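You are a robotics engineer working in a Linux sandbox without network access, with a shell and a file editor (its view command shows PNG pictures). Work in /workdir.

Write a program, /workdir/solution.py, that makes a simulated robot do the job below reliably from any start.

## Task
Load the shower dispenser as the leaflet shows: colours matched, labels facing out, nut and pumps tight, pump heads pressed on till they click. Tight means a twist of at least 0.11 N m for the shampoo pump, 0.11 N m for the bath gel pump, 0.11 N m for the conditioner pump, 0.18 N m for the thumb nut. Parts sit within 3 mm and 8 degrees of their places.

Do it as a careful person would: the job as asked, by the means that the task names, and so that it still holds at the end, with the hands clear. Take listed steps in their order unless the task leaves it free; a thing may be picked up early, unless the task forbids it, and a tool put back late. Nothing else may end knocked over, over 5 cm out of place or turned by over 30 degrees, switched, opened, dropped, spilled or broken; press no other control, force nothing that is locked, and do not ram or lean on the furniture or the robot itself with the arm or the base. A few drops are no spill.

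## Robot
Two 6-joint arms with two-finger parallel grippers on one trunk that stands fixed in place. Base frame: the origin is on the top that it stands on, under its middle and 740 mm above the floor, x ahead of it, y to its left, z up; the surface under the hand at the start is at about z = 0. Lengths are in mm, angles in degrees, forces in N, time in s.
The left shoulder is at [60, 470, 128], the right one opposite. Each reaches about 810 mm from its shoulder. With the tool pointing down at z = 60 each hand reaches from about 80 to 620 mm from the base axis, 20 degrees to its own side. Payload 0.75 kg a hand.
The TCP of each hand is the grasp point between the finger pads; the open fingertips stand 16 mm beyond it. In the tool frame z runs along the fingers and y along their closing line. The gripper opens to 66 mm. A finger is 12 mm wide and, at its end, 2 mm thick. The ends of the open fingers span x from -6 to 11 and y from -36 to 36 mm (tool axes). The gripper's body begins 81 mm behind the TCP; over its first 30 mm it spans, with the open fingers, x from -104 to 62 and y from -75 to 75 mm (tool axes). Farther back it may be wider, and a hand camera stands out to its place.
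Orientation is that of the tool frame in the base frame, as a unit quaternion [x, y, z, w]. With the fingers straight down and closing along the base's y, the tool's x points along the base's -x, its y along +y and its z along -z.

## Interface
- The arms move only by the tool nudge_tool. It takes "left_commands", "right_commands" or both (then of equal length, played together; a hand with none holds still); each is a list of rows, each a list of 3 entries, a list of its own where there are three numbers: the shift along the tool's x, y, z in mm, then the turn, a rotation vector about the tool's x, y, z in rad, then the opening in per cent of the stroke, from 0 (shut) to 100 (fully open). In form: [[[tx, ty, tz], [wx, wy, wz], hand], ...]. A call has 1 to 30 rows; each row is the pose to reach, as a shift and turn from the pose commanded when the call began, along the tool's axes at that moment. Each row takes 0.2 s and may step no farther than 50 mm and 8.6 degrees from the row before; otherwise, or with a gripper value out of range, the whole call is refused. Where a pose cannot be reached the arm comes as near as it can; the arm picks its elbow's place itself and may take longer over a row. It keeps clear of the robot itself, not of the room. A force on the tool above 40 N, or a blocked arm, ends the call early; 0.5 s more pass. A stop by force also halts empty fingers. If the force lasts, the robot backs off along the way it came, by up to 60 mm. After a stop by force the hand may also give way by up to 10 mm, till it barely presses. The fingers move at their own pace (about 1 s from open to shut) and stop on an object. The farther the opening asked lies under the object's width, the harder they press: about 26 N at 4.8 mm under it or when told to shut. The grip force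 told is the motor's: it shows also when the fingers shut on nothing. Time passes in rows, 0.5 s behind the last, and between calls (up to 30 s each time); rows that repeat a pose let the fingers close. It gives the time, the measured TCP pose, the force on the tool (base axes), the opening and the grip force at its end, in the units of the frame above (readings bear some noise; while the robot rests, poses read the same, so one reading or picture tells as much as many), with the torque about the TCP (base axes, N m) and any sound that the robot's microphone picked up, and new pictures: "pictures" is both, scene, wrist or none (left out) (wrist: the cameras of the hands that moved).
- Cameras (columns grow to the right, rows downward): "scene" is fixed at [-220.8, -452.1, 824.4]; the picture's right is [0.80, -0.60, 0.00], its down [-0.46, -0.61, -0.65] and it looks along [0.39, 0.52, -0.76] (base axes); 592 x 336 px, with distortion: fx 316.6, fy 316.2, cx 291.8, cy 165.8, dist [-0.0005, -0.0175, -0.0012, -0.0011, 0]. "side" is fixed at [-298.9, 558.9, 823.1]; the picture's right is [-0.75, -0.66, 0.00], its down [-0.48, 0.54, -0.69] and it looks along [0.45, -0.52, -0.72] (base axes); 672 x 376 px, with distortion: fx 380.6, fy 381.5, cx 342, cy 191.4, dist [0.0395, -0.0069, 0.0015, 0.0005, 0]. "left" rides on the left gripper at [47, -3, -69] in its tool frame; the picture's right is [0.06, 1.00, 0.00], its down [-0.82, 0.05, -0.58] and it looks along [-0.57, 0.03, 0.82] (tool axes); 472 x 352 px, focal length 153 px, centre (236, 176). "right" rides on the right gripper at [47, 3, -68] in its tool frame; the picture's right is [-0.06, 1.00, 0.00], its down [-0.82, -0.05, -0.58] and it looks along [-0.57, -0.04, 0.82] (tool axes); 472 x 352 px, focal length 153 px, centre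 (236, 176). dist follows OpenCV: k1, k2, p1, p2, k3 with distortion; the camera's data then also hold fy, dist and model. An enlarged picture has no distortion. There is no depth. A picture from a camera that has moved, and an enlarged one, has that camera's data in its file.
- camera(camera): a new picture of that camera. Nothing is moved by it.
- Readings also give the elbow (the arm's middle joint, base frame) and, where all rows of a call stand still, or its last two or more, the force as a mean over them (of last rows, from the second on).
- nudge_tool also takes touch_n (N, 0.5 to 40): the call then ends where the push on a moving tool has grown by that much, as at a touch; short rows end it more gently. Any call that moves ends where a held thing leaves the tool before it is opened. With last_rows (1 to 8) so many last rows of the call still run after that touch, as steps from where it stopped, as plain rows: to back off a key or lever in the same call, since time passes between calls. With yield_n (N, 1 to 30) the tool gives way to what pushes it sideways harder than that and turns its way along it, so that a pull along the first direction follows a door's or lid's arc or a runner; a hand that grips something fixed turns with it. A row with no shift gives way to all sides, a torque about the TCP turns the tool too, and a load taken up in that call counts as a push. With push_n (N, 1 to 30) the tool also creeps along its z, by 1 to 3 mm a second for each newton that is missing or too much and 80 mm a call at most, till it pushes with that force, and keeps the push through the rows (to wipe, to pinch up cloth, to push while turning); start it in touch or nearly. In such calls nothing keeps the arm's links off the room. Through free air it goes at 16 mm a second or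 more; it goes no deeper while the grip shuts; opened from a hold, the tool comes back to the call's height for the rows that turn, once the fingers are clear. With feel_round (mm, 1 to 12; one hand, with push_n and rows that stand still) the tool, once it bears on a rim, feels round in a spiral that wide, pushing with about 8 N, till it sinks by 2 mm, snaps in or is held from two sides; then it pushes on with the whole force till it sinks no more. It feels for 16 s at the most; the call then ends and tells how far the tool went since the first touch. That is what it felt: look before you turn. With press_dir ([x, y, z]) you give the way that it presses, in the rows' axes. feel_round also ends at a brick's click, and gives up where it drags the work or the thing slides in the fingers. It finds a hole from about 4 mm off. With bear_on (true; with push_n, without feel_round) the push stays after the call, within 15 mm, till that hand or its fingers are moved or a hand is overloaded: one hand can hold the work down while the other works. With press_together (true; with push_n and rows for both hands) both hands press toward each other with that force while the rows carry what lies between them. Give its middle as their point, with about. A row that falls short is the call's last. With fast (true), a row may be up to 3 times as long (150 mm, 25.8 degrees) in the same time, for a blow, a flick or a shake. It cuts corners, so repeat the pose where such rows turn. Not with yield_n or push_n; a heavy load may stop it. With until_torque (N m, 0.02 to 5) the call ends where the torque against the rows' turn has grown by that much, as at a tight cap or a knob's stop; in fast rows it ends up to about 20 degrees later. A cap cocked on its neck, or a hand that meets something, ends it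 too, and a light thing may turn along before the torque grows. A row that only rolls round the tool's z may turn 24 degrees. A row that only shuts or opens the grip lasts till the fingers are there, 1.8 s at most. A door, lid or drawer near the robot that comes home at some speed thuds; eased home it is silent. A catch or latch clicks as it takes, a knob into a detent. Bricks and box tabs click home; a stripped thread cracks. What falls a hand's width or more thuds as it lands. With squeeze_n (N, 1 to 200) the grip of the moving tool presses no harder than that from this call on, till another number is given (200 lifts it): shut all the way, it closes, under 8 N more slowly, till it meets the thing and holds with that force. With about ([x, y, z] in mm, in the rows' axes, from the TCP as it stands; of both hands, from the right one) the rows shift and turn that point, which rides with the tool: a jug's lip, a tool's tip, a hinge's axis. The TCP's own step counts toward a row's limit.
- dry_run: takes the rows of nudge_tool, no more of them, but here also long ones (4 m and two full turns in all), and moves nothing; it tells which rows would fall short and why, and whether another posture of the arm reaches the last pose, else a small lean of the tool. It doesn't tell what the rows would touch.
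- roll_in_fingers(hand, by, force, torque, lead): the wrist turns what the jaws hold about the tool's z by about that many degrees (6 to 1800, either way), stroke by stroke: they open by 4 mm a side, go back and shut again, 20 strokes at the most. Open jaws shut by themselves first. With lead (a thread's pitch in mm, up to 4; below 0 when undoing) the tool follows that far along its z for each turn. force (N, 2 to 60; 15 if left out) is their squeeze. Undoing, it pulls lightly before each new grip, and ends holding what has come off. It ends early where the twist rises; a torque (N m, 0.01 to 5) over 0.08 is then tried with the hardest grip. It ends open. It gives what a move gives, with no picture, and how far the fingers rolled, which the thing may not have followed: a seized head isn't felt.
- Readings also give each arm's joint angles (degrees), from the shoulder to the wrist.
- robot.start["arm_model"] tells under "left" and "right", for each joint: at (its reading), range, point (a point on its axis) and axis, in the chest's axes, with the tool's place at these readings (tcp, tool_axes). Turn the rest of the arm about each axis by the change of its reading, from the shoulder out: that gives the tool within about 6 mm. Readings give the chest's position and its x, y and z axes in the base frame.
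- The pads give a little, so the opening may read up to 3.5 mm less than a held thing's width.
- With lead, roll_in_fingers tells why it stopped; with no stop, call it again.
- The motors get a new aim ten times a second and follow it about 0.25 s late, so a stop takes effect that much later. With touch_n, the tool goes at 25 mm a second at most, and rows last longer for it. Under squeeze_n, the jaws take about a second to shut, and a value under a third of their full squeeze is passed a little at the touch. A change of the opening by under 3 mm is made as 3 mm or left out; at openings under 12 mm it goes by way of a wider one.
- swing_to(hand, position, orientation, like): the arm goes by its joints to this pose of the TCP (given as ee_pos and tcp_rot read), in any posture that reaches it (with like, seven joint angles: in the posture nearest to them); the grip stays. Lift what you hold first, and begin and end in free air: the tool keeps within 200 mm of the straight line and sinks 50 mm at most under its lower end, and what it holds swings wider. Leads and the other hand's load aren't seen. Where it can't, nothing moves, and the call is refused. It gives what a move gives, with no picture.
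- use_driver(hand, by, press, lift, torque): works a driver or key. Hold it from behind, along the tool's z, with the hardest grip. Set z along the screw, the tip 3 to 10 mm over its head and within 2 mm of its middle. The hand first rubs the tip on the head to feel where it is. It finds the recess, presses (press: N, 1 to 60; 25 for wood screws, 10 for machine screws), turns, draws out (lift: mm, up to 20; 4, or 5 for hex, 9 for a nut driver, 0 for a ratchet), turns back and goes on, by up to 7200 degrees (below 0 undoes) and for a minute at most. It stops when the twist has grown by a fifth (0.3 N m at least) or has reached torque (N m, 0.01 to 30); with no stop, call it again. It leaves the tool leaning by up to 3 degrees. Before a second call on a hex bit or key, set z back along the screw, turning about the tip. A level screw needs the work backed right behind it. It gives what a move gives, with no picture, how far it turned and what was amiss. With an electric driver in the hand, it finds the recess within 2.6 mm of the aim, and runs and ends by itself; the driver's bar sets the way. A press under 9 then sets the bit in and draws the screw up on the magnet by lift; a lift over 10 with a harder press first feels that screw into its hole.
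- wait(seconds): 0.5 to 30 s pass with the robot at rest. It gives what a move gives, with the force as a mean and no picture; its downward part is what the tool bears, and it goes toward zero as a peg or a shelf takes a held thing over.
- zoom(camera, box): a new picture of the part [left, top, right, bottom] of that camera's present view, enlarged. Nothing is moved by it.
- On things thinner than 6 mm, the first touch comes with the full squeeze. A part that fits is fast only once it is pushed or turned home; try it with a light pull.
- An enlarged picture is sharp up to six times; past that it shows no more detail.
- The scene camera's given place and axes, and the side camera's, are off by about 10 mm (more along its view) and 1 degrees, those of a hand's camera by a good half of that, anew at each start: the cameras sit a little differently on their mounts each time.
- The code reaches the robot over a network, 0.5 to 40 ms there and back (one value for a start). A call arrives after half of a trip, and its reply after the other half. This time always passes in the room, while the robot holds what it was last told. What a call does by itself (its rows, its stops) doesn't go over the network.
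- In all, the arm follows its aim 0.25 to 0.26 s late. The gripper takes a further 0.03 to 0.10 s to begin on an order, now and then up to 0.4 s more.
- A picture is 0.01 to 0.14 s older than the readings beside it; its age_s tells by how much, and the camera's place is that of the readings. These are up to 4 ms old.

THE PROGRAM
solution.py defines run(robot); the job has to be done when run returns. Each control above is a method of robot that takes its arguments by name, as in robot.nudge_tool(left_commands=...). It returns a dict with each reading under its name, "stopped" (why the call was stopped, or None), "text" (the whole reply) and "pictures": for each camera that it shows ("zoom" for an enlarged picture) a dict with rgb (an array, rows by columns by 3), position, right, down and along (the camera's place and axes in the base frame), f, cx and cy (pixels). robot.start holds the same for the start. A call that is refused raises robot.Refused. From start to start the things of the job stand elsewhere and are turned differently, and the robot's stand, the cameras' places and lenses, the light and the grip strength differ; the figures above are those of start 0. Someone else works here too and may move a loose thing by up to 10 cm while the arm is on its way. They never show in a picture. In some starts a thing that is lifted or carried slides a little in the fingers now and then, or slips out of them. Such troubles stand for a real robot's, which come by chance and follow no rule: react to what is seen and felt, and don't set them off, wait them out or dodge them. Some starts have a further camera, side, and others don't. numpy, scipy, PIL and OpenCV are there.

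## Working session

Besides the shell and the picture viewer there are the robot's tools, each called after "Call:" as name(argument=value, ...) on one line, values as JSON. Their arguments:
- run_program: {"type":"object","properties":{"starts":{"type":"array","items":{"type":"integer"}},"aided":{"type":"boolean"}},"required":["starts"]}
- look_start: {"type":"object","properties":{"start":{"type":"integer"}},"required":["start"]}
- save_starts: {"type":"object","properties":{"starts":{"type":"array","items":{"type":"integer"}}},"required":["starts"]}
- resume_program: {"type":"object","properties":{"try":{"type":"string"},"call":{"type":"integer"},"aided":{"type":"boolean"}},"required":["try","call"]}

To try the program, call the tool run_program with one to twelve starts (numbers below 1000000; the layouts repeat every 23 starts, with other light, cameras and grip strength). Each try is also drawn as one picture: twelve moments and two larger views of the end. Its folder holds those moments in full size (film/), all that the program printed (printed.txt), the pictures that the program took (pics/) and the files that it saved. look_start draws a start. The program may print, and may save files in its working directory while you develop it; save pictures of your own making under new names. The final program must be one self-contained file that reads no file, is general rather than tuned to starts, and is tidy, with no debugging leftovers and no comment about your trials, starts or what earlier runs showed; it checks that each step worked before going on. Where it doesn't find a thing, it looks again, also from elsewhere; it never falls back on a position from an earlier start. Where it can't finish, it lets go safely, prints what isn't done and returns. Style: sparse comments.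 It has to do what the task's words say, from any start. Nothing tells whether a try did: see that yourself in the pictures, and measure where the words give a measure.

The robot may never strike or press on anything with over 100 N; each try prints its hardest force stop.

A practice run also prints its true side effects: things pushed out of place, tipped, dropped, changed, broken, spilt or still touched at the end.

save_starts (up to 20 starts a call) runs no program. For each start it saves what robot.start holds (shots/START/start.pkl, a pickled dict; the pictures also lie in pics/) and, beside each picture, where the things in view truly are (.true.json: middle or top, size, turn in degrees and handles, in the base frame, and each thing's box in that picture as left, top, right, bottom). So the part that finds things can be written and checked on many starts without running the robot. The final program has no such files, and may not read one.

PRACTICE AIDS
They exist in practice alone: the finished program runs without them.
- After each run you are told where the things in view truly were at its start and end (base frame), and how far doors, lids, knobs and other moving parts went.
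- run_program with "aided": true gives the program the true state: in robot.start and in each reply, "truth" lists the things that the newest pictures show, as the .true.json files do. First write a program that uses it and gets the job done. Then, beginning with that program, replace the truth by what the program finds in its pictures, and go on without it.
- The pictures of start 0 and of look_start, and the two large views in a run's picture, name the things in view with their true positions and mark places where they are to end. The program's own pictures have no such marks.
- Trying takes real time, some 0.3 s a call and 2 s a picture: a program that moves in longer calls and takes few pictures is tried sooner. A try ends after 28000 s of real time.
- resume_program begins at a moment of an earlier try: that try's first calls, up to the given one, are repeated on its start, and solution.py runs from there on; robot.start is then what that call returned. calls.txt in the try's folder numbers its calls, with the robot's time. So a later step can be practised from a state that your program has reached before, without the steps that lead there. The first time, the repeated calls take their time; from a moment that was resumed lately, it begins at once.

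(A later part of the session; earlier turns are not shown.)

```bash
cd /workdir && cat src/vis.py src/dev.py tmp/wrap.py tmp/build.py tmp/exp_head.py
```

```text
from geo import *


# ---------------------------------------------------------------- shapes

class Solid:
    """Convex piece. It hides what is behind it; with rim, its outline is an edge."""

    def __init__(self, points, rim=True):
        self.points, self.rim = np.asarray(points, float), rim
        self.planes = np.unique(ConvexHull(self.points).equations.round(4), axis=0)
        self.mid = (self.points.min(0) + self.points.max(0)) / 2
        self.radius = norm(self.points - self.mid, axis=1).max()

    def crossed(self, eye, P, grow):
        """Where the rays from the eye (0) to the points (1) enter it; inf if they miss."""
        out = np.full(len(P), np.inf)
        d = P - eye
        near = norm(np.cross(d, self.mid - eye), axis=1) < (self.radius + grow + 1) * norm(d, axis=1)
        if near.any():
            rate = d[near] @ self.planes[:, :3].T
            t = (grow - self.planes[:, :3] @ eye - self.planes[:, 3]) / np.where(abs(rate) < 1e-9, 1e-9, rate)
            enter, leave = np.where(rate < -1e-9, t, 0).max(1), np.where(rate >= -1e-9, t, np.inf).min(1)
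            out[near] = np.where(enter < leave, enter, np.inf)
        return out


class Shape:
    """Convex pieces and sharp edges; an edge is (from, to, normal of each face, outline only). A plate may have holes."""

    def __init__(self, solids, edges=(), holes=()):
        self.solids, self.holes = solids, holes
        self.edges = np.array([np.hstack(e) for e in edges]).reshape(-1, 13)
        self.points = np.vstack([s.points for s in solids])

    def distance(self, P, within=30):
        """At most the distance of each point from the shape; below zero inside it."""
        out = np.full(len(P), np.inf)
        for s in self.solids:
            d = norm(P - s.mid, axis=1) - s.radius
            near = d < within
            d[near] = np.maximum(d[near], (P[near] @ s.planes[:, :3].T + s.planes[:, 3]).max(1))
            out = np.minimum(out, d)
        return out

    def cloud(self, count, near=-np.inf, far=0.0):
        """Scattered points at a distance between near and far."""
        pad = np.array([far, far, 0])
        P = np.random.default_rng(0).uniform(self.points.min(0) - pad, self.points.max(0) + pad, (20 * count, 3))
        d = self.distance(P)
        return P[(d > near) & (d < far)][:count]


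def ring(r, z, at=(0, 0), n=32):
    a = np.arange(n) * 2 * np.pi / n
    r = r * (1 + np.pi ** 2 / 3 / n ** 2)
    return np.c_[at[0] + r * np.cos(a), at[1] + r * np.sin(a), np.full(n, z)]


def oblong(x0, x1, y0, y1, z, r=0.0):
    a = np.linspace(0, np.pi / 2, 4 if r else 1)
    corners = [(x1 - r, y1 - r), (x0 + r, y1 - r), (x0 + r, y0 + r), (x1 - r, y0 + r)]
    return np.array([(x + r * np.cos(b), y + r * np.sin(b), z)
                     for k, (x, y) in enumerate(corners) for b in a + k * np.pi / 2])


def turned(profile, at=(0, 0), rim=True):
    return Solid(np.vstack([ring(r, z, at) for r, z in profile]), rim)


def block(x0, x1, y0, y1, z0, z1, r=0.0, rim=True):
    return Solid(np.vstack([oblong(x0, x1, y0, y1, z, r) for z in (z0, z1)]), rim)


def border(loop, first=(0, 1), second=(1, 0), outline=False):
    """Edges of a level loop (anticlockwise); each face's normal is given as (outward, up)."""
    edges = []
    for a, b in zip(loop, np.roll(loop, -1, 0)):
        out = np.cross(b - a, [0, 0, 1]) / norm(b - a)
        edges.append((a, b, *(n[0] * out + [0, 0, n[1]] for n in (first, second)), outline))
    return edges


class Thing:
    def __init__(self, shape, T, tint=None):
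        self.shape, self.T, self.tint = shape, T, tint

    def at(self, T):
        return Thing(self.shape, T, self.tint)

    def corners(self):
        return apply(self.T, self.shape.points)

    def hides(self, eye, P, grow):
        Ti = inv(self.T)
        eye, P = apply(Ti, eye), apply(Ti, P)
        hidden = np.min([s.crossed(eye, P, grow) for s in self.shape.solids], 0) < 1
        for at, r in self.shape.holes:
            t = np.minimum((np.unique(self.shape.points[:, 2])[:, None] - eye[2]) / np.minimum(P[:, 2] - eye[2], -1e-3), 1)
            hidden &= (norm(eye[:2] + t[..., None] * (P - eye)[:, :2] - at, axis=2) > r - grow).any(0)
        return hidden

    def distance(self, P):
        return self.shape.distance(apply(inv(self.T), P)).min()


# ---------------------------------------------------------------- pictures

def table_colour(images):
    """Log red/green, green/blue and brightness of the commonest light colour."""
    c = np.log(np.concatenate([cv2.blur(np.float32(im), (3, 3))[:150:2, ::2].reshape(-1, 3) for im in images]) + 4)
    c = np.c_[c[:, 0] - c[:, 1], c[:, 1] - c[:, 2], c.max(1)]
    c = c[c[:, 2] > np.percentile(c[:, 2], 45)]
    usual = np.median(c, 0)
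    return np.median(c[norm(c[:, :2] - usual[:2], axis=1) < 0.08], 0)


def edge_field(rgb, blur):
    """Edge directions as doubled angles, so that dark-to-light and light-to-dark add up."""
    grey = np.log(cv2.GaussianBlur(rgb.mean(2), (0, 0), 0.7) + 25)
    g = cv2.Sobel(grey, cv2.CV_32F, 1, 0) + 1j * cv2.Sobel(grey, cv2.CV_32F, 0, 1)
    g = g * g / (abs(g) ** 2 + 0.1)
    return cv2.GaussianBlur(np.float32(np.dstack([g.real, g.imag])), (0, 0), blur)


class Picture:
    def __init__(self, data, table=(0.07, 0.19, 4.9)):
        self.rgb = np.asarray(data['rgb'], np.float32)
        self.h, self.w = self.rgb.shape[:2]
        self.f, self.centre = data['f'], np.array([data['cx'], data['cy']]) - 0.5
        self.T = pose(data['position'], Rotation.from_matrix(np.c_[data['right'], data['down'], data['along']]).as_matrix())
        self.table, self.masks = table, {}

    @property
    def eye(self):
        return self.T[:3, 3]

    def project(self, P):
        c = apply(inv(self.T), P)
        return self.centre + self.f * c[..., :2] / np.maximum(c[..., 2:], 1)

    def ray(self, uv):
        uv = (np.asarray(uv, float) - self.centre) / self.f
        return np.concatenate([uv, np.ones_like(uv[..., :1])], -1) @ self.T[:3, :3].T

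    def on_level(self, uv, z):
        d = self.ray(uv)
        return self.eye + d * (z - self.eye[2]) / np.minimum(d[..., 2:], -1e-3)

    def inside(self, uv, margin=2):
        return (uv >= margin).all(-1) & (uv[..., 0] < self.w - 1 - margin) & (uv[..., 1] < self.h - 1 - margin)

    def sample(self, image, uv):
        uv = np.asarray(uv, np.float32)
        return cv2.remap(image, uv[..., 0], uv[..., 1], cv2.INTER_LINEAR, borderMode=cv2.BORDER_REPLICATE)

    def chroma(self):
        """Log red/green, green/blue and brightness, each against the table's."""
        if 'chroma' not in self.masks:
            c = np.log(cv2.GaussianBlur(self.rgb, (0, 0), 0.8) + 4)
            self.masks['chroma'] = (c[..., 0] - c[..., 1] - float(self.table[0]), c[..., 1] - c[..., 2] - float(self.table[1]),
                                    c.max(2) - float(self.table[2]))
        return self.masks['chroma']

    def mask(self, tint):
        if tint not in self.masks:
            a, b, light = self.chroma()
            redder = a - 0.28 * np.minimum(b, 1)
            self.masks[tint] = np.float32({
                'green': lambda: ramp(0.35 * b - a, 0.06, 0.3) * ramp(-a, 0, 0.06) * ramp(b, -0.05, 0.1),
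                'orange': lambda: ramp(a + 0.35 * b, 0.1, 0.6) * ramp(b, 0, 0.12) * ramp(redder, 0, 0.08),
                'pink': lambda: ramp(a, 0.08, 0.3) * ramp(0.3 * a - b, 0, 0.1),
                'brass': lambda: ramp(b, 0.15, 0.55) * ramp(a, -0.05, 0) * ramp(-redder, -0.09, -0.02),
                'wood': lambda: ramp(a, 0.06, 0.15) * ramp(b, 0.05, 0.15) * ramp(-b, -0.6, -0.4),
                'black': lambda: 0.45 * ramp(-light, 0.3, 1.6) * ramp(-b, -0.6, -0.4) + 0.55 * ramp(-np.hypot(a, b + 0.15), -0.5, -0.3)
                * np.maximum(ramp(-b, 0.04, 0.13) * ramp(-a, -0.12, -0.05) * ramp(-light, 0, 0.4), ramp(-light, 1, 1.4)),
            }[tint]())
        return self.masks[tint]


# ---------------------------------------------------------------- fitting shapes to pictures

def outline(thing, pic, others=(), step=4.0):
    """Visible edge points of a thing, their normals in the picture, and which border on the background."""
    shape, eye = thing.shape, apply(inv(thing.T), pic.eye)
    e = shape.edges
    first, second = (((eye - e[:, :3]) * e[:, k:k + 3]).sum(1) > 0 for k in (6, 9))
    keep = np.where(e[:, 12] > 0, first != second, first | second)
    A, B, outer = [e[keep, :3]], [e[keep, 3:6]], [e[keep, 12] > 0]
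    away = [e[keep, 6:9] + e[keep, 9:12]]
    for s in shape.solids:
        P = apply(thing.T, s.points)
        if s.rim and ((P - pic.eye) @ pic.T[:3, 2]).min() > 5:
            loop = s.points[cv2.convexHull(np.float32(pic.project(P)), returnPoints=False)[:, 0]]
            A, B = A + [loop], B + [np.roll(loop, -1, 0)]
            outer, away = outer + [np.ones(len(loop), bool)], away + [(loop + B[-1]) / 2 - s.mid]
    A, B, outer, away = (np.concatenate(x) for x in (A, B, outer, away))
    a, b = pic.project(apply(thing.T, A)), pic.project(apply(thing.T, B))
    length = np.minimum(norm(b - a, axis=1), 900)
    ends = np.cumsum(length)
    if not len(ends) or ends[-1] < 2 * step:
        return np.zeros((0, 3)), np.zeros((0, 2)), np.zeros(0, bool)
    along = np.arange(step / 2, ends[-1], step)
    i = np.searchsorted(ends, along)
    Q = B[i] + (A[i] - B[i]) * ((ends[i] - along) / length[i])[:, None]
    P = apply(thing.T, Q)
    uv = pic.project(P)
    normal = (b - a)[i][:, ::-1] * [1, -1] / norm((b - a)[i], axis=1)[:, None]
    side = (pic.project(apply(thing.T, Q + 0.01 * away[i])) - uv) * normal
    normal *= np.where(side.sum(1) < 0, -1, 1)[:, None]
    ok = pic.inside(uv, 4) & ((P - pic.eye) @ pic.T[:3, 2] > 10)
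    P, Q, normal, outer = P[ok], Q[ok], normal[ok], outer[i][ok]
    ok = np.ones(len(P), bool)
    if len(P) and not shape.holes:
        enter = np.min([s.crossed(eye, Q, -0.3) for s in shape.solids], 0)
        ok, outer = enter > 1, outer & np.isinf(enter)
    for other in others:
        if ok.any():
            ok[ok] = ~other.hides(pic.eye, P[ok], 0.7)
    return P[ok], normal[ok], outer[ok]


def pixel_rates(pic, P, pivot):
    """Change of each point's pixel with a shift and turn about the pivot: n x 2 x 6."""
    c = apply(inv(pic.T), P)
    R = pic.T[:3, :3].T
    G = pic.f / c[:, 2, None, None] * (R[None, :2] - (c[:, :2] / c[:, 2:])[:, :, None] * R[None, 2:])
    return np.concatenate([G, np.cross((P - pivot)[:, None], G)], 2)


def edge_peaks(pic, uv, normal, outer, tint, reach):
    """The likeliest edges across each point: their offsets and weights, n x 4."""
    s = np.arange(-reach - 1, reach + 1.01, 0.5)
    line = uv[:, None] + s[None, :, None] * normal[:, None]
    along = normal[:, None, ::-1] * [1, -1]
    c = sum(pic.sample(pic.rgb, line + k * along) for k in (-1.3, 0, 1.3)) / 3
    c = cv2.GaussianBlur(c, (7, 1), 1.0)
    g = norm(c[:, 2:] - c[:, :-2], axis=2)
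    lo, mid, hi = g[:, :-2], g[:, 1:-1], g[:, 2:]
    s = s[2:-2]
    contrast = mid / (30 + c[:, 2:-2].mean(2))
    weight = ramp(contrast, 0.025, 0.16) * (mid > lo) * (mid >= hi)
    if tint:
        within, beyond = (pic.sample(pic.mask(tint), line[:, 2:-2] + k * normal[:, None]) for k in (-2.5, 2.5))
        ends = 2 * ramp(within - beyond, 0.05, 0.45) * (1 - 0.7 * ramp(beyond, 0.45, 0.85))
        weight = weight * (0.03 + np.where(outer[:, None], ends, 0.6 * np.maximum(within, beyond)))
    offset = s + 0.25 * (hi - lo) / np.maximum(2 * mid - lo - hi, 1e-3)
    best = np.argsort(-weight * np.exp(-0.5 * (s / reach) ** 2), 1)[:, :4]
    return np.take_along_axis(offset, best, 1), np.take_along_axis(weight, best, 1)


class Fit:
    """move: correction of the things; cov: its covariance at the pivot; share: part of the edges found."""

    def __init__(self, x, pivot, cov, info, share, count):
        self.x, self.pivot, self.cov, self.info, self.share, self.count = x, pivot, cov, info, share, count
        self.move = motion(x, pivot)


def rough_fit(things, pics, cov, pivot, others=(), tries=300):
    """Search the whole spread for the move that best lays the outlines round their colour."""
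    rng = np.random.default_rng(0)
    x, scatter = np.zeros(6), np.linalg.cholesky(cov)
    prior, best = np.linalg.inv(cov), 0.0
    for stage in range(4):
        trials = x + np.vstack([np.zeros(6), rng.normal(size=(tries, 6)) @ scatter.T])
        R = Rotation.from_rotvec(trials[:, 3:]).as_matrix()
        score, count = np.zeros(len(trials)), 0
        D = motion(x, pivot)
        for pic in pics:
            for thing in things:
                P, normal, outer = outline(thing.at(D @ thing.T), pic, others, 5.0)
                keep = np.flatnonzero(outer | (thing.tint is None))
                keep = keep[::1 + len(keep) // 160]
                if len(keep) < 5:
                    continue
                P, normal = apply(inv(D), P[keep]), normal[keep]
                uv = pic.project((P - pivot) @ R.transpose(0, 2, 1) + pivot + trials[:, None, :3])
                blur = float(np.clip(0.3 * norm(uv.std(0), axis=1).mean(), 1.2, 0.25 * norm(uv[0].std(0)) + 1.2))
                if thing.tint:
                    m = cv2.GaussianBlur(pic.mask(thing.tint), (0, 0), blur)
                    score += (pic.sample(m, uv - 1.5 * blur * normal) - pic.sample(m, uv + 1.5 * blur * normal)).sum(1)
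                else:
                    doubled = np.c_[normal[:, 0] ** 2 - normal[:, 1] ** 2, 2 * normal.prod(1)]
                    score += 2 * (pic.sample(edge_field(pic.rgb, 0.5 * blur), uv) * doubled).sum((1, 2))
                count += len(keep)
        if not count:
            return np.zeros(6), 0.0
        score = score / count - 0.004 * ((trials @ prior) * trials).sum(1)
        elite = trials[np.argsort(-score)[:12]]
        x, best = elite[:3].mean(0) if stage else elite[0], score.max()
        scatter = np.linalg.cholesky(0.8 * np.cov(elite.T) + 0.12 * scatter @ scatter.T)
    return x, best


def fit(things, pics, cov, pivot=None, others=(), rough=False, width=None):
    """Move a rigid group of things so that its edges lie on those in the pictures."""
    pivot = things[0].T[:3, 3].copy() if pivot is None else np.asarray(pivot, float)
    x = rough_fit(things, pics, cov, pivot, others)[0] if rough else np.zeros(6)
    prior = np.linalg.inv(cov)
    info, share, count = np.zeros((6, 6)), 0.0, 0
    for stage in range(3):
        D = motion(x, pivot)
        group = [t.at(D @ t.T) for t in things]
        rows = []
        for pic in pics:
            for t in group:
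                P, normal, outer = outline(t, pic, [o for o in group if o is not t] + list(others))
                if len(P):
                    J = np.einsum('nk,nkj->nj', normal, pixel_rates(pic, P, pivot + x[:3]))
                    if width is None:
                        width = 3.0 if rough else float(np.clip(np.sqrt(((J @ cov) * J).sum(1)).mean(), 1.5, 12))
                    rows.append((J, *edge_peaks(pic, pic.project(P), normal, outer, t.tint, int(2.5 * width) + 2)))
        if not rows:
            return Fit(np.zeros(6), pivot, cov, np.zeros((6, 6)), 0.0, 0)
        J, offset, weight = (np.concatenate(v) for v in zip(*rows))
        count, dx = len(J), np.zeros(6)
        last = max(1.0, 0.45 * width) if stage < 2 else 0.8
        for sigma in np.geomspace(width, last, 8):
            miss = offset - (J @ dx)[:, None]
            w = weight * np.exp(-0.5 * (miss / sigma) ** 2)
            w = w / (w.sum(1, keepdims=True) + 0.08) / (1 + count / 150)
            info = (J.T * w.sum(1)) @ J
            dx += np.linalg.solve(info + prior, J.T @ (w * miss).sum(1) - prior @ (x + dx))
        share = float((((abs(offset - (J @ dx)[:, None]) < 1.5) * weight).max(1) > 0.1).mean())
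        x = np.r_[x[:3] + dx[:3], rotvec(rot(dx[3:]) @ rot(x[3:]))]
        width = max(1.3, last)
    return Fit(x, pivot, np.linalg.inv(info + prior), info, share, count)


def refit(things, pics, near, wide, pivot, others):
    """Fit things that are most likely near their given pose, but may have moved."""
    close = fit(things, pics, near, pivot, others)
    far = close if close.share > 0.92 else fit(things, pics, wide, pivot, others, True)
    return far if far.share > close.share + 0.06 else close
import sys,os,time,pickle,json,traceback
import job,cell,find,calib,vis
from job import *
from devvis import draw
np.set_printoptions(suppress=True,linewidth=220,precision=2)
class Proxy:
    def __init__(s,robot,n=0): s._r=robot; s.start=robot.start; s.Refused=robot.Refused; s.n=n; s.t=0; s.truth={}; s.spent=0; s.calls=[]
    def __getattr__(s,n):
        f=getattr(s._r,n)
        def g(**k):
            s.n+=1; t0=time.time(); r=f(**k); s.spent+=time.time()-t0; s.t=r.get('time_s',s.t)
            for t in r.get('truth') or []: s.truth[t['name']]=t
            txt=r.get('text',''); s.calls.append((s.n,n,k,{a:b for a,b in r.items() if a not in('pictures','truth')}))
            extra=[l for l in txt.split('\n') if l and not l.startswith(('left','right','time','chest','picture','Picture'))]
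            if n not in('zoom','camera') and (r.get('stopped') or (n!='dry_run' and 'out of reach' in txt) or 'sound' in txt or 'heard' in txt): log('  !',n,str(r.get('stopped'))[:90],[e for e in extra if not e.startswith('stopped')])
            return r
        return g
LOG=None; ROBOT=None; DEPTH=[0]; NP=[0]; SAVE=True; CK=True
def log(*a):
    global LOG
    if LOG is None: LOG=open('log.txt','w')
    print('%4d %5.1f'%(ROBOT.n,ROBOT.t)+'  '*DEPTH[0],*a,file=LOG,flush=True)
def G(g): return '[%s | %s]'%(' '.join('%.1f'%v for v in g[:3]),' '.join('%.1f'%v for v in deg(g[3:])))
_fit=vis.fit
def tfit(things,pics,cov,pivot=None,others=(),rough=False,width=None):
    f=_fit(things,pics,cov,pivot,others,rough,width); NP[0]+=1; who=sys._getframe(1).f_code.co_name; who=sys._getframe(2).f_code.co_name if who=='refit' else who
    log('fit#%d'%NP[0],who,things[0].tint,'R' if rough else '','%.2f n%d'%(f.share,f.count),G(f.x),'sd',G(np.sqrt(np.diag(f.cov))))
    if SAVE:
        os.makedirs('fits',exist_ok=True)
        cv2.imwrite('fits/%03d.jpg'%NP[0],np.hstack([draw(p,[t.at(f.move@t.T) for t in things],others,1) for p in pics]),[1,88])
        if SAVE>1: pickle.dump(([(t.T,t.tint,t.shape) for t in things],[(np.uint8(p.rgb),p.T,p.f,p.centre,p.table) for p in pics],cov,pivot,[(o.T,o.tint,o.shape) for o in others],rough,f.x),open('fits/%03d.pkl'%NP[0],'wb'))
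    return f
for m in(job,cell,find,calib,vis): m.fit=tfit
def show(x):
    if isinstance(x,(Part,Arm)): return x.name
    if isinstance(x,np.ndarray): return 'T(%s y%.0f l%.0f)'%(x[:3,3].round(1),deg(heading(x)),lean(x)) if x.shape==(4,4) else G(x) if x.shape==(6,) else str(x) if x.size<8 else '..'
    if isinstance(x,SimpleNamespace): return '{'+', '.join(show(v) for v in list(vars(x).values())[:4])+'}'
    if isinstance(x,(tuple,list)): return '('+', '.join(show(v) for v in x[:4])+')'
    return '%.1f'%x if isinstance(x,float) else str(x)[:90] if isinstance(x,(str,int,bool,np.bool_,type(None),Exception)) else '..'
def trace(cls,name,after=None,head=True):
    f=getattr(cls,name)
    def g(self,*a,**k):
        if head: log('>',name,*map(show,a))
        DEPTH[0]+=head
        try: r=f(self,*a,**k)
        finally: DEPTH[0]-=head
        if after: log('<',name,after(self,r,*a,**k))
        return r
    setattr(cls,name,g)
SKIP='use route things nearest gaps stance seat tour base go look visit spot see_base park steps note mate dispenser label_signs plan regrip view locate room height screw_grip bear on_table free_spots stroke'.split()
for c in(Cell,Job):
    for n in list(vars(c)):
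        if callable(vars(c)[n]) and not n.startswith('_') and n not in SKIP: trace(c,n,(lambda s,r,*a,**k:show(r)) if n in('plan_to_seat','slide_in','press','draw_up','screw','relay') else None,n not in('home','look_in_hand','plan_to_seat'))
trace(Job,'home',lambda s,r,arm,*a,**k:'miss '+G(arm.miss(r,arm.hold[:3,3]))+' hold '+show(arm.hold)+' op %.1f'%arm.opening,False)
trace(Cell,'spot',lambda s,r,p,*a,**k:p.name+' '+show(p.T),False)
trace(Cell,'go',lambda s,r,arm,goal,*a,**k:arm.name+' '+show(goal)+' q%s'%deg(arm.q).round(),False)
trace(Arm,'settle',lambda s,r,goal,point=(0,0,0),*a,**k:str(r)+' '+G(s.miss(goal,point)),False)
trace(Arm,'set_opening',lambda s,r,o:'%.1f -> %.1f %.0fN'%(o,s.opening,s.squeeze),False)
_correct=Arm.correct
def correct(s,goal,point=(0,0,0),*a,**k):
    e,q0,s0,a0=s.miss(goal,point),s.motors.copy(),s.strain(),s.aim.copy(); r=_correct(s,goal,point,*a,**k)
    if FINELOG: log('   fine',G(e),'want',deg(s.want),'got',deg(s.motors-q0),'s0',deg(s0),'s1',deg(s.strain()))
    return r
Arm.correct=correct; FINELOG=True
def truth(j,*names):
    j.robot.camera(camera='scene')
    for n,t in j.robot.truth.items():
        if any(k in n for k in names): log('TRUTH',n,t['centre'],'yaw',t['yaw']+90,'tilt',t['tilt'],t['foot_top_z'],{k:v for k,v in t.items() if k not in('name','centre','yaw','tilt','foot_top_z','box','size')})
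def note(j,part,*a):
    arm=j.active
    t=[t for n,t in j.robot.truth.items() if part and n.endswith(part.name)]
    log('note',sys._getframe(1).f_code.co_name,*[np.round(np.asarray(x,float),2) for x in a],'tq',arm.reply[arm.name+'_torque'][2],'tw %.2f'%arm.twist,'F',arm.reply[arm.name+'_ft_force'],*(t and (t[0]['centre'],t[0]['foot_top_z'],t[0]['yaw']+90,t[0]['tilt'])))
Job.note=note
def attach(j,robot):
    j.robot=robot
    for a in j.arms: a.robot=robot
def checkpoint(j,name):
    r=j.robot; attach(j,None)
    for p in j.shots+[q for x in j.parts.values() for q in x.shots]: p.masks={}
    for v in j.calib.views: v[0].masks={}
    try: pickle.dump((j,r.n),open(f'ck_{name}.pkl','wb'))
    finally: attach(j,r)
    log('== checkpoint',name,'call',r.n)
def begin(robot,resume=None,at=None):
    global ROBOT
    if resume:
        j,n=pickle.load(open(resume,'rb')); ROBOT=Proxy(robot,n); attach(j,ROBOT)
        for p in j.parts.values(): p.kind=KINDS[p.sort]; p.shape=p.kind.whole; p.tried=getattr(p,'tried',[])
        if at: ROBOT.n=at
        for a in j.arms: a.read(robot.start)
        return j
    ROBOT=Proxy(robot); return Job(ROBOT)

def main(robot,resume=None,at=None,only=None):
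    t0=time.time(); j=begin(robot,resume,at); out='ok'
    try:
        if not resume: j.survey(); j.order=j.steps(); j.done=[]; CK and checkpoint(j,'survey')
        for p in j.order:
            if p in j.done or (only and p.sort not in only): continue
            j.do(p); j.done.append(p); log('== done',p.name); CK and checkpoint(j,p.sort+'_'+p.tint)
        j.park(j.active)
    except Exception: log(traceback.format_exc()); out=traceback.format_exc()[-200:]
    pickle.dump(j.robot.calls,open('calls.pkl','wb'))
    print(out,'real',round(time.time()-t0),'in calls',round(j.robot.spent),time.strftime('%H:%M:%S',time.gmtime(t0)))
import sys; sys.path.insert(0,'/workdir/src')
import dev
from dev import *
dev.SAVE=1; dev.FINELOG=False
def run(robot):
    main(robot)
import re,sys
out=['''"""Load the shower dispenser: bottles, yoke, thumb nut, pumps, pump heads.

The hand cameras calibrate the arms on the dispenser's base and find the parts by fitting their shapes to the
pictures. Each part is lined up over its seat by sight, put in, and looked at again before the next one.
"""''']
for n in 'geo vis shapes arm calib find cell job'.split():
    s=open(f'/workdir/src/{n}.py').read()
    s=re.sub(r'^from (geo|vis|shapes|arm|calib|find|cell) import \*\n+','',s,flags=re.M)
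    s=re.sub(r'^ *self\.note\(.*\n','',s,flags=re.M)
    s=s.replace('''    def note(self, *a):\n        pass\n\n''','').replace('dq = self.want = best[1]','dq = best[1]')
    out.append(s.strip('\n'))
s=out[0]+'\n'+'\n\n\n'.join(out[1:])+'\n'
assert 'note' not in re.sub(r'""".*?"""','',s,flags=re.S)
open(sys.argv[1] if len(sys.argv)>1 else '/workdir/solution.py','w').write(s)
compile(s,'solution.py','exec'); print(s.count('\n'),'lines')
import sys; sys.path.insert(0,'/workdir/src')
import dev
from dev import *
dev.SAVE=0; dev.FINELOG=False
def setup(robot,ck,name='bath gel pump',key=('pump','orange')):
    j=begin(robot,ck); arm=j.active; part=j.parts[key]
    _r=Arm.read
    def read(s,reply):
        _r(s,reply); t=[t for n,t in j.robot.truth.items() if n==name]; b=[t for n,t in j.robot.truth.items() if n=='square '+name[:-4]+'bottle']
        log('   r%.1f tw %.2f z %.1f op %.1f F%s'%(s.rolled,s.twist,s.T[2,3],s.opening,reply[s.name+'_ft_force']),t and (t[0]['yaw']+90,t[0]['centre'],t[0]['tilt']),b and (b[0]['yaw']+90,b[0]['centre'],b[0]['tilt']))
    Arm.read=read
    return j,arm,part
```

```bash
cd /workdir && ls tmp | head -100; ls runs | tail -30; cat tmp/sub.py; cat tmp/lg.sh tmp/sum.sh tmp/pumps.sh
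```

```text
__pycache__
a.png
b.png
ba.py
base1.pkl
base1.py
base2.pkl
base2.py
build.py
cal1.py
calls.py
col.py
dr.py
dry.py
dry2.pkl
dry3.py
dry4.py
dry5.py
dry6.py
e1.py
e2.py
e3.py
e4.py
e5.py
exp_head.py
fing1.py
fing2.py
fing3.py
fits.py
h.png
hand1.py
head2.py
joint.py
lay.py
lg.sh
lk.py
mont.py
n.png
o1.txt
o2.txt
p.png
p1.txt
p2.txt
parts0.py
pole.py
pump2.py
pump3.py
pumps.sh
refit.py
resp.py
scale.py
showlog.py
slides.py
src_bak_1620
src_bak_1730
src_bak_2000
src_v1
stiff.py
strain.py
strain2.py
sub.py
sum.sh
t_base.py
t_cal.py
t_col.py
t_cost.py
t_find.py
t_foot.py
t_lay.py
t_mask.py
t_plan.py
t_rest.py
t_view.py
t_way.py
tri.py
v1.py
var.py
wrap.py
wrap_bak.py
y.png
zooms.py
029_start9
030_start1
030_start4
030_start6
030_start7
031_start4
032_start4
033_start4
034_start4
035_start4
036_start1
036_start10
036_start14
036_start2
036_start22
036_start4
036_start7
036_start9
037_start4
038_start4
039_start4
040_start4
041_start4
042_start1
042_start10
042_start3
042_start4
042_start5
042_start7
043_start4
def sub(f,a,b,n=1):
    f='/workdir/src/'+f if '/' not in f else f
    s=open(f).read(); assert s.count(a)==n,(f,a[:70],s.count(a)); open(f,'w').write(s.replace(a,b))
def cut(f,a,b,new):
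    """replace from the start of a up to (not including) b"""
    f='/workdir/src/'+f if '/' not in f else f
    s=open(f).read(); assert s.count(a)==1,(f,a[:70],s.count(a)); i=s.index(a); k=s.index(b,i+1) if b else len(s); open(f,'w').write(s[:i]+new+s[k:])
#!/bin/bash
# usage: lg.sh RUN [from-pattern]
f=$(ls -d /workdir/runs/$1 2>/dev/null || ls -d /workdir/runs/$1* | tail -1)/log.txt
if [ -n "$2" ]; then sed -n "/$2/,\$p" $f; else cat $f; fi | grep -v 'look_in_hand.* R ' | grep -v '  fine ' | sed 's/ sd \[.*//; s/   */ /g' | cut -c1-${W:-220}
#!/bin/bash
# sum.sh RUN pattern
grep -E "${2:-note measure|> recover|  ! nudge|< holds|< press}" $(ls -d /workdir/runs/$1 2>/dev/null || ls -d /workdir/runs/$1* | tail -1)/log.txt | sed 's/ F \[[^]]*\]//; s/   */ /g' | cut -c1-${W:-170}
#!/bin/bash
for d in /workdir/runs/$1*; do echo "$(basename $d)"; awk '/> screw /{printf "   %s:", $5} /note draw_up/{printf " %s@%.0f", $5+0, $6} /note stroke/{printf " |%s", ($5+0>0?"T":"")} /< screw/{s=1} s&&/note measure/{s=0; gsub(/[\[\]]/," "); printf "  h=%s\n", $8}' $d/log.txt | cut -c1-220; done
```

View /workdir/start0/pics/000_scene.png

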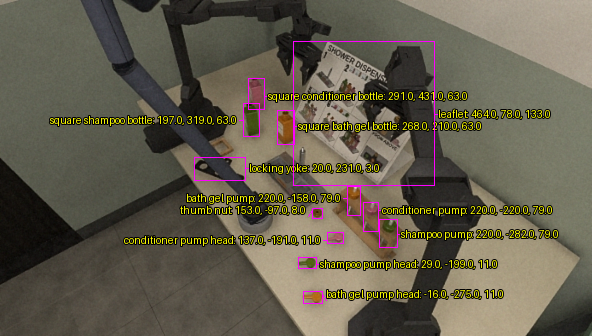

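```bash
cd /workdir && bash tmp/pumps.sh 042; cat solution.py; W=200 bash tmp/lg.sh 043_start4 | head -120
```

```text
042_start1
   nut: | | | | | | | 0@-50 1@-67 2@-48 |T  h=-0.24
   shampoo: | | | 0@143 1@137 2@126 |T  h=0.39
   bath: | | | 0@128 1@127 2@110 |T  h=0.87
   conditioner: | | | 0@139 1@142 2@141 |T  h=0.63
042_start10
042_start3
   nut: | | | | | | | 0@-9 1@4 2@-7 |T  h=0.03
   shampoo: | | | 0@128 1@126 2@120 |T  h=0.05
   bath: | | | 0@118 1@131 2@125 |T  h=0.55
042_start4
   nut: | | | | | | | 0@16 1@25 2@14 |T  h=-0.23
   shampoo: | | | 0@129 1@127 2@126 |T  h=0.33
   bath: | | | 0@118 1@127 2@125 |T  h=0.61
   conditioner: | | | 0@114 1@91 2@110 3@114 4@91 5@119 6@113 7@91 | 0@-132 1@-154 2@-79 3@-76 4@-88 |T  h=0.46
042_start5
   nut: | | | | | | | 0@1 1@-5 2@-2 |T  h=-1.25
   shampoo: | | | 0@108 1@92 2@70 3@118 4@96 5@139 6@138 7@121 |T  h=0.65
   bath: | | | 0@118 1@96 2@145 3@139 4@117 5@145 6@139 7@116 | 0@-122 1@-139 2@-61 3@-77 4@-93 5@-65 6@-81 7@-103 | 0@-122 1@-144 2@-65 3@-71 4@-92 5@-69 6@-75 7@-72 |T  h=2.09
   bath: 0@-126 1@-148 2@-134 3@-126 4@-147 5@-164 6@-164 |T  h=1.05
   conditioner: | | | 0@143 1@127 2@140 |T  h=0.39
042_start7
   nut: | | | | | | | 0@36 1@44 2@44 |T  h=0.28
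   shampoo: | | | 0@-121 1@118 2@131 3@115 |T  h=0.53
   bath: | | | 0@134 1@111 2@144 3@121 4@99 5@142 6@120 7@98 | 0@-128 1@-150 2@-80 3@-102 4@-123 5@-84 6@-107 7@-129 | 0@-131 1@-153 2@-164 3@-165 |T  h=1.55
   conditioner: | | | 0@119 1@137 2@141 3@140 |T  h=0.31
exec(open('/workdir/tmp/exp_head.py').read())
def run(robot):
    j=begin(robot,'/workdir/runs/037_start4/ck_s897.pkl'); arm=j.active; part=j.parts['pump','orange']
    def tr():
        j.robot.camera(camera='scene'); t=j.robot.truth; return t['bath gel pump']['yaw']+90
    def go(n):
        tw=[]
        for k in range(n):
            arm.roll(arm.rolled+5); tw.append(arm.twist)
            if arm.twist>.25: break
        return np.round(tw,2)
    y0=tr()
    for trial,(first,back) in enumerate([(135,1),(180,1),(45,1),(135,1),(135,1),(180,6),(135,6),(135,6)]):
        j.regrip(arm,part,-150); q=arm.q
        arm.push(q,rz(rad(first))@[3,0,0]); tw=go(9); log('trial',trial,'back',back,'first',tw,tr())
        if tw[-1]>.25:
            for k in range(3):
                arm.roll(arm.rolled-back); arm.push(q,rz(2.1*(k+trial))@[0,-8,-1]); tw=go(5); log('   lean',(k+trial)%3,tw,tr())
                if tw[-1]<.25: break
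        arm.push(q,np.zeros(3)); b=(y0-tr())%360; arm.roll(max(-170,arm.rolled-(b if b<180 else 0)-1)); arm.rest_at(j.screw_grip(arm,part,arm.drift))
 652 610.6 < set_opening 39.0 -> 39.6 0N
 655 615.6 < set_opening 0.0 -> 29.7 24N
 663 620.9 trial 0 back 1 first [0.13 0.08 0.24 0.25 0.25 0.28] 189.0
 667 623.1 lean 0 [0.29] 189.0
 671 625.4 lean 1 [0.26] 190.0
 675 627.6 lean 2 [0.41] 190.0
 680 630.9 < set_opening 39.0 -> 39.6 0N
 683 633.7 < set_opening 0.0 -> 29.7 24N
 691 638.8 trial 1 back 1 first [0.18 0.21 0.21 0.24 0.07 0.27] 190.0
 695 640.9 lean 1 [0.3] 191.0
 699 643.1 lean 2 [0.39] 191.0
 703 645.3 lean 0 [0.28] 189.0
 708 648.6 < set_opening 39.0 -> 39.0 0N
 711 651.0 < set_opening 0.0 -> 29.1 24N
 722 658.4 trial 2 back 1 first [0.04 0.06 0.07 0.08 0.07 0.1 0.02 0.05 0.08] 168.0
 727 662.0 < set_opening 39.0 -> 39.3 0N
 730 664.4 < set_opening 0.0 -> 29.4 24N
 738 669.6 trial 3 back 1 first [0.18 0.2 0.22 0.23 0.24 0.34] 191.0
 742 671.8 lean 0 [0.32] 190.0
 747 674.7 lean 1 [0.19 0.26] 190.0
 751 676.9 lean 2 [0.37] 190.0
 756 680.6 < set_opening 39.0 -> 39.0 0N
 759 683.0 < set_opening 0.0 -> 29.1 24N
 764 686.0 trial 4 back 1 first [0.17 0.22 0.25] 198.0
 769 689.1 < set_opening 39.0 -> 39.3 0N
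 772 691.5 < set_opening 0.0 -> 29.1 24N
 777 694.4 trial 5 back 6 first [0.22 0.23 0.27] 200.0
 785 699.5 lean 2 [0.09 0.06 0.08 0.08 0.09] 184.0
 790 702.8 < set_opening 39.0 -> 39.3 0N
 793 705.4 < set_opening 0.0 -> 29.1 24N
 800 709.7 trial 6 back 6 first [0.19 0.19 0.2 0.23 0.28] 193.0
 808 714.9 lean 0 [0.17 0.03 0.05 0.08 0.03] 177.0
 813 718.2 < set_opening 39.0 -> 39.0 0N
 816 720.8 < set_opening 0.0 -> 29.1 24N
 821 723.7 trial 7 back 6 first [0.14 0.18 0.26] 201.0
 829 729.0 lean 1 [ 0.03 0.11 -0. 0. 0.04] 184.0
```

```bash
cd /workdir && for s in 1 4; do grep -B14 '< draw_up True' runs/042_start$s/log.txt | sed 's/ F \[[^]]*\]//; s/   */ /g' | cut -c1-150 | head -62; echo; done
```

```text
 517 414.6 note bear -64.98 tq 0.22 tw 0.25
 517 414.6 note draw_up 1.0 -66.6 tq 0.22 tw 0.25 [212.0, -50.0, 126.0] [118.0, 133.0] -4.0 0
 520 417.0 note bear -86.6 tq 0.07 tw 0.08
 521 417.7 note bear -81.6 tq 0.08 tw 0.11
 522 418.4 note bear -76.6 tq 0.11 tw 0.09
 523 419.1 note bear -71.6 tq 0.11 tw 0.11
 524 419.9 note bear -66.6 tq 0.15 tw 0.16
 525 420.6 note bear -61.6 tq 0.16 tw 0.17
 526 421.3 note bear -56.6 tq 0.19 tw 0.18
 527 422.0 note bear -51.6 tq 0.2 tw 0.22
 528 422.7 note bear -46.6 tq 0.26 tw 0.27
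 528 422.7 note draw_up 2.0 -48.32 tq 0.26 tw 0.27 [212.0, -50.0, 126.0] [118.0, 133.0] -14.0 0
 530 424.2 note bear -43.08 tq 0.32 tw 0.30
 531 424.9 note bear -38.08 tq 0.34 tw 0.38
 531 424.9 < draw_up True
--
 693 566.2 note bear 140.1 tq 0.08 tw 0.12
 694 566.9 note bear 145.1 tq 0.22 tw 0.25
 694 566.9 note draw_up 0.0 143.49 tq 0.22 tw 0.25 [160.0, 9.0, 85.0] [16.0, 154.0] -34.0 0
 697 569.2 note bear 123.73 tq 0.07 tw 0.10
 698 570.0 note bear 128.73 tq 0.09 tw 0.09
 699 570.7 note bear 133.73 tq 0.12 tw 0.13
 700 571.4 note bear 138.73 tq 0.18 tw 0.24
 700 571.4 note draw_up 1.0 137.22 tq 0.18 tw 0.24 [161.0, 10.0, 85.0] [16.0, 154.0] -28.0 0
 703 573.8 note bear 117.49 tq 0.03 tw 0.06
 704 574.5 note bear 122.49 tq 0.14 tw 0.14
 705 575.2 note bear 127.49 tq 0.27 tw 0.26
 705 575.2 note draw_up 2.0 125.83 tq 0.27 tw 0.26 [160.0, 11.0, 85.0] [16.0, 154.0] -12.0 0
 707 576.6 note bear 131.15 tq 0.29 tw 0.36
 708 577.4 note bear 136.15 tq 0.25 tw 0.27
 708 577.4 < draw_up True
--
 868 714.8 note bear 124.88 tq 0.1 tw 0.18
 869 715.5 note bear 129.88 tq 0.2 tw 0.22
 869 715.5 note draw_up 0.0 128.49 tq 0.2 tw 0.22 [161.0, -51.0, 85.0] [16.0, 154.0] -39.0 0
 872 718.0 note bear 108.42 tq 0.05 tw 0.11
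 873 718.7 note bear 113.42 tq 0.04 tw 0.11
 874 719.4 note bear 118.42 tq 0.06 tw 0.14
 875 720.2 note bear 123.42 tq 0.11 tw 0.17
 876 720.9 note bear 128.42 tq 0.17 tw 0.25
 876 720.9 note draw_up 1.0 126.82 tq 0.17 tw 0.25 [161.0, -50.0, 85.0] [16.0, 154.0] -38.0 0
 879 723.3 note bear 107.03 tq 0.04 tw 0.10
 880 724.1 note bear 112.03 tq 0.29 tw 0.34
 880 724.1 note draw_up 2.0 109.84 tq 0.29 tw 0.34 [160.0, -49.0, 85.0] [16.0, 154.0] -18.0 0
 882 725.5 note bear 115.44 tq 0.41 tw 0.41
 883 726.2 note bear 120.44 tq 0.45 tw 0.46
 883 726.2 < draw_up True
--
1046 868.3 note bear 123.83 tq 0.05 tw 0.10
1047 869.0 note bear 128.83 tq 0.07 tw 0.10
1048 869.7 note bear 133.83 tq 0.11 tw 0.15
1049 870.4 note bear 138.83 tq 0.17 tw 0.19
1050 871.1 note bear 143.83 tq 0.19 tw 0.23
1050 871.1 note draw_up 1.0 142.38 tq 0.19 tw 0.23 [161.0, -110.0, 85.0] [16.0, 154.0] -53.0 0
1053 873.5 note bear 122.39 tq 0.1 tw 0.12
1054 874.2 note bear 127.39 tq 0.06 tw 0.12
1055 874.9 note bear 132.39 tq 0.06 tw 0.12
1056 875.6 note bear 137.39 tq 0.11 tw 0.17
1057 876.4 note bear 142.39 tq 0.2 tw 0.25
1057 876.4 note draw_up 2.0 140.83 tq 0.2 tw 0.25 [160.0, -109.0, 85.0] [16.0, 154.0] -52.0 0
1059 877.8 note bear 146.2 tq 0.27 tw 0.30
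1060 878.7 note bear 151.2 tq 0.38 tw 0.43

 485 406.9 note bear -3.77 tq 0.1 tw 0.11
 486 407.6 note bear 1.23 tq 0.11 tw 0.11
 487 408.4 note bear 6.23 tq 0.12 tw 0.11
 488 409.1 note bear 11.23 tq 0.18 tw 0.16
 489 409.8 note bear 16.23 tq 0.18 tw 0.19
 490 410.6 note bear 21.23 tq 0.2 tw 0.23
 491 411.6 note bear 26.23 tq 0.24 tw 0.26
 491 411.6 note draw_up 1.0 24.59 tq 0.24 tw 0.26 [212.0, -50.0, 126.0] [118.0, 133.0] 12.0 0
 494 413.9 note bear 5.21 tq 0.15 tw 0.17
 495 414.8 note bear 10.21 tq 0.19 tw 0.22
 496 415.5 note bear 15.21 tq 0.22 tw 0.25
 496 415.5 note draw_up 2.0 13.59 tq 0.22 tw 0.25 [212.0, -50.0, 126.0] [118.0, 133.0] 14.0 0
 498 416.9 note bear 19.0 tq 0.29 tw 0.26
 499 417.6 note bear 24.0 tq 0.37 tw 0.32
 499 417.6 < draw_up True
--
 657 553.2 note bear 108.6 tq 0.05 tw 0.09
 658 554.0 note bear 113.6 tq 0.03 tw 0.06
 659 554.7 note bear 118.6 tq 0.03 tw 0.09
 660 555.4 note bear 123.6 tq 0.11 tw 0.16
 661 556.1 note bear 128.6 tq 0.21 tw 0.22
 661 556.1 note draw_up 1.0 127.18 tq 0.21 tw 0.22 [160.0, 11.0, 85.0] [16.0, 154.0] -15.0 0
 664 558.6 note bear 107.32 tq 0.04 tw 0.12
 665 559.3 note bear 112.32 tq 0.09 tw 0.11
 666 560.1 note bear 117.32 tq 0.06 tw 0.12
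 667 560.8 note bear 122.32 tq 0.15 tw 0.17
 668 561.5 note bear 127.32 tq 0.19 tw 0.22
 668 561.5 note draw_up 2.0 125.95 tq 0.19 tw 0.22 [160.0, 11.0, 85.0] [16.0, 154.0] -14.0 0
 670 563.2 note bear 131.24 tq 0.24 tw 0.32
 671 563.9 note bear 136.24 tq 0.32 tw 0.39
 671 563.9 < draw_up True
--
 850 716.8 note bear 108.17 tq 0.05 tw 0.04
 851 717.5 note bear 113.17 tq 0.01 tw 0.04
 852 718.2 note bear 118.17 tq 0.02 tw 0.10
 853 718.9 note bear 123.17 tq 0.08 tw 0.12
 854 719.6 note bear 128.17 tq 0.19 tw 0.25
 854 719.6 note draw_up 1.0 126.61 tq 0.19 tw 0.25 [161.0, -49.0, 85.0] [16.0, 154.0] -46.0 0
 857 722.0 note bear 106.95 tq 0.03 tw 0.12
 858 722.7 note bear 111.95 tq 0.04 tw 0.10
 859 723.5 note bear 116.95 tq 0.07 tw 0.16
 860 724.2 note bear 121.95 tq 0.15 tw 0.19
 861 724.9 note bear 126.95 tq 0.21 tw 0.29
 861 724.9 note draw_up 2.0 125.11 tq 0.21 tw 0.29 [161.0, -49.0, 85.0] [16.0, 154.0] -44.0 0
 863 726.4 note bear 130.44 tq 0.3 tw 0.30
 864 727.1 note bear 135.44 tq 0.18 tw 0.22
 864 727.1 < draw_up True
--
1093 920.1 note draw_up 2.0 -79.38 tq 0.17 tw 0.22 [160.0, -109.0, 85.0] [16.0, 154.0] -22.0 0
1096 922.4 note bear -99.38 tq 0.01 tw 0.04
1097 923.2 note bear -94.38 tq 0.02 tw 0.11
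1098 923.9 note bear -89.38 tq 0.06 tw 0.09
1099 924.6 note bear -84.38 tq 0.07 tw 0.13
1100 925.3 note bear -79.38 tq 0.1 tw 0.17
1101 926.1 note bear -74.38 tq 0.16 tw 0.25
1101 926.1 note draw_up 3.0 -76.0 tq 0.16 tw 0.25 [161.0, -111.0, 85.0] [16.0, 154.0] -26.0 0
1104 928.5 note bear -96.11 tq 0.09 tw 0.18
1105 929.3 note bear -91.11 tq 0.11 tw 0.12
1106 930.0 note bear -86.11 tq 0.2 tw 0.26
1106 930.0 note draw_up 4.0 -87.75 tq 0.2 tw 0.26 [161.0, -109.0, 85.0] [16.0, 155.0] -1.0 1
1108 931.4 note bear -82.3 tq 0.37 tw 0.39
1109 932.2 note bear -77.3 tq 0.4 tw 0.46
```

```bash
cd /workdir && grep -l -i -E 'slip|leaves|left the' runs/0[2-4]*/log.txt runs/0[2-4]*/printed.txt 2>/dev/null | head -30; grep -h -i -E '  ! nudge' runs/0[2-4]*/log.txt | sed 's/^ *[0-9]* *[0-9.]* *//; s/[0-9.]\+/N/g' | cut -c1-150 | sort | uniq -c | sort -rn | head -20
```

```text
runs/022_start0/log.txt
runs/022_start1/log.txt
runs/029_start9/log.txt
runs/036_start1/log.txt
runs/042_start10/log.txt
runs/042_start3/log.txt
runs/022_start0/printed.txt
runs/022_start1/printed.txt
runs/029_start9/printed.txt
runs/030_start1/printed.txt
runs/036_start1/printed.txt
runs/042_start10/printed.txt
runs/042_start3/printed.txt
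     75 ! nudge_tool stopped in row N (right hand): the torque grew by the amount asked; the commanded pose is  []
     28 ! nudge_tool None ['heard: snap']
     23 ! nudge_tool stopped in row N (right hand): the torque grew by the amount asked; the commanded pose is []
     14 ! nudge_tool stopped in row N (right hand): the force on the tool passed its limit at N N (the reading ['stops so far: N, the hardest at N N']
     13 ! nudge_tool None ['stops so far: N, the hardest at N N']
     12 ! nudge_tool None []
      7 ! nudge_tool stopped in row N (right hand): the torque grew by the amount asked; the commanded pose is now the measured one ['stopped in row N (right 
      7 ! nudge_tool stopped in row N (left hand): the torque grew by the amount asked; the commanded pose is n []
      6 ! nudge_tool stopped in row N (left hand): the torque grew by the amount asked; the commanded pose is  []
      6 ! nudge_tool None ['heard: snap', 'stops so far: N, the hardest at N N']
      5 ! nudge_tool stopped in row N (right hand): the torque grew by the amount asked; the commanded pose is ['stops so far: N, the hardest at N N']
      4 ! nudge_tool stopped in row N (right hand): the held thing left the tool; the commanded pose is now the []
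      3 ! nudge_tool stopped in row N (left hand): the force on the tool passed its limit at N N (the readings ['stops so far: N, the hardest at N N']
      1 ! nudge_tool stopped in row N (right hand): the torque grew by the amount asked; the commanded pose is  ['stops so far: N, the hardest at N N']
      1 ! nudge_tool stopped in row N (right hand): the held thing left the tool; the commanded pose is now the ['heard: thud']
      1 ! nudge_tool stopped in row N (right hand): the arm was blocked (hand on something outside); the comma ['stops so far: N, the hardest at N N']
      1 ! nudge_tool stopped in row N (left hand): the held thing left the tool; the commanded pose is now the  ['heard: thud']
```

```bash
cd /workdir && for f in runs/0[1-4]*/log.txt; do grep -B6 -E '  ! nudge.*(slip|left|leaves|lost)' $f | grep -E '> take|  ! nudge' | cut -c1-200 | sed "s|^|$(dirname $f | sed 's|runs/||') |"; done | head -40; ls runs/042_start10
```

```text
017_start4  350 280.4   ! nudge_tool stopped in row 7 (right hand): the held thing left the tool; the commanded pose is now the measured one ['stopped in row 7 (right hand): the held thing left the tool; the com
018_start4  414 560.0   ! nudge_tool stopped in row 9 (right hand): the held thing left the tool; the commanded pose is now the measured one ['stopped in row 9 (right hand): the held thing left the tool; the com
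022_start0  423 386.7         ! nudge_tool stopped in row 6 (left hand): the torque grew by the amount asked; the commanded pose is n []
022_start0  430 393.1         ! nudge_tool stopped in row 3 (left hand): the torque grew by the amount asked; the commanded pose is n []
022_start0  437 399.1         ! nudge_tool stopped in row 3 (left hand): the torque grew by the amount asked; the commanded pose is n []
022_start0  812 640.5         ! nudge_tool stopped in row 9 (right hand): the held thing left the tool; the commanded pose is now the ['heard: thud']
022_start1  909 670.9         ! nudge_tool stopped in row 9 (right hand): the held thing left the tool; the commanded pose is now the []
022_start22  596 531.2         ! nudge_tool stopped in row 16 (left hand): the torque grew by the amount asked; the commanded pose is  []
022_start22  603 539.1         ! nudge_tool stopped in row 3 (left hand): the torque grew by the amount asked; the commanded pose is n []
022_start22  610 544.8         ! nudge_tool stopped in row 3 (left hand): the torque grew by the amount asked; the commanded pose is n []
029_start5  452 394.4             ! nudge_tool stopped in row 5 (left hand): the torque grew by the amount asked; the commanded pose is n []
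029_start5  581 516.4             ! nudge_tool stopped in row 16 (left hand): the torque grew by the amount asked; the commanded pose is  []
029_start5  689 625.1             ! nudge_tool stopped in row 16 (left hand): the torque grew by the amount asked; the commanded pose is  []
029_start9  326 247.4         ! nudge_tool stopped in row 5 (right hand): the held thing left the tool; the commanded pose is now the []
036_start1  572 528.6             ! nudge_tool stopped in row 1 (right hand): the held thing left the tool; the commanded pose is now the []
036_start10  408 372.0             ! nudge_tool stopped in row 12 (left hand): the torque grew by the amount asked; the commanded pose is  []
036_start10  458 426.5             ! nudge_tool stopped in row 9 (left hand): the force on the tool passed its limit at 40 N (the readings ['stops so far: 1, the hardest at 40 N']
036_start2  274 230.0           ! nudge_tool stopped in row 1 (left hand): the force on the tool passed its limit at 40 N (the readings ['stops so far: 1, the hardest at 40 N']
036_start22  559 525.2             ! nudge_tool stopped in row 11 (left hand): the torque grew by the amount asked; the commanded pose is  []
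036_start22  600 558.3             ! nudge_tool stopped in row 2 (left hand): the torque grew by the amount asked; the commanded pose is n []
036_start9  536 514.6             ! nudge_tool stopped in row 13 (left hand): the torque grew by the amount asked; the commanded pose is  []
042_start10  342 243.7         ! nudge_tool stopped in row 9 (left hand): the held thing left the tool; the commanded pose is now the  ['heard: thud']
042_start3 1302 1063.2           ! nudge_tool stopped in row 7 (right hand): the held thing left the tool; the commanded pose is now the []
042_start7  332 246.9           ! nudge_tool stopped in row 1 (left hand): the force on the tool passed its limit at 40 N (the readings ['stops so far: 1, the hardest at 40 N']
calls.pkl
calls.txt
ck_bottle_green.pkl
ck_bottle_orange.pkl
ck_bottle_pink.pkl
ck_survey.pkl
ck_yoke_black.pkl
film
film.png
fits
log.txt
pics
printed.txt
solution.py
```

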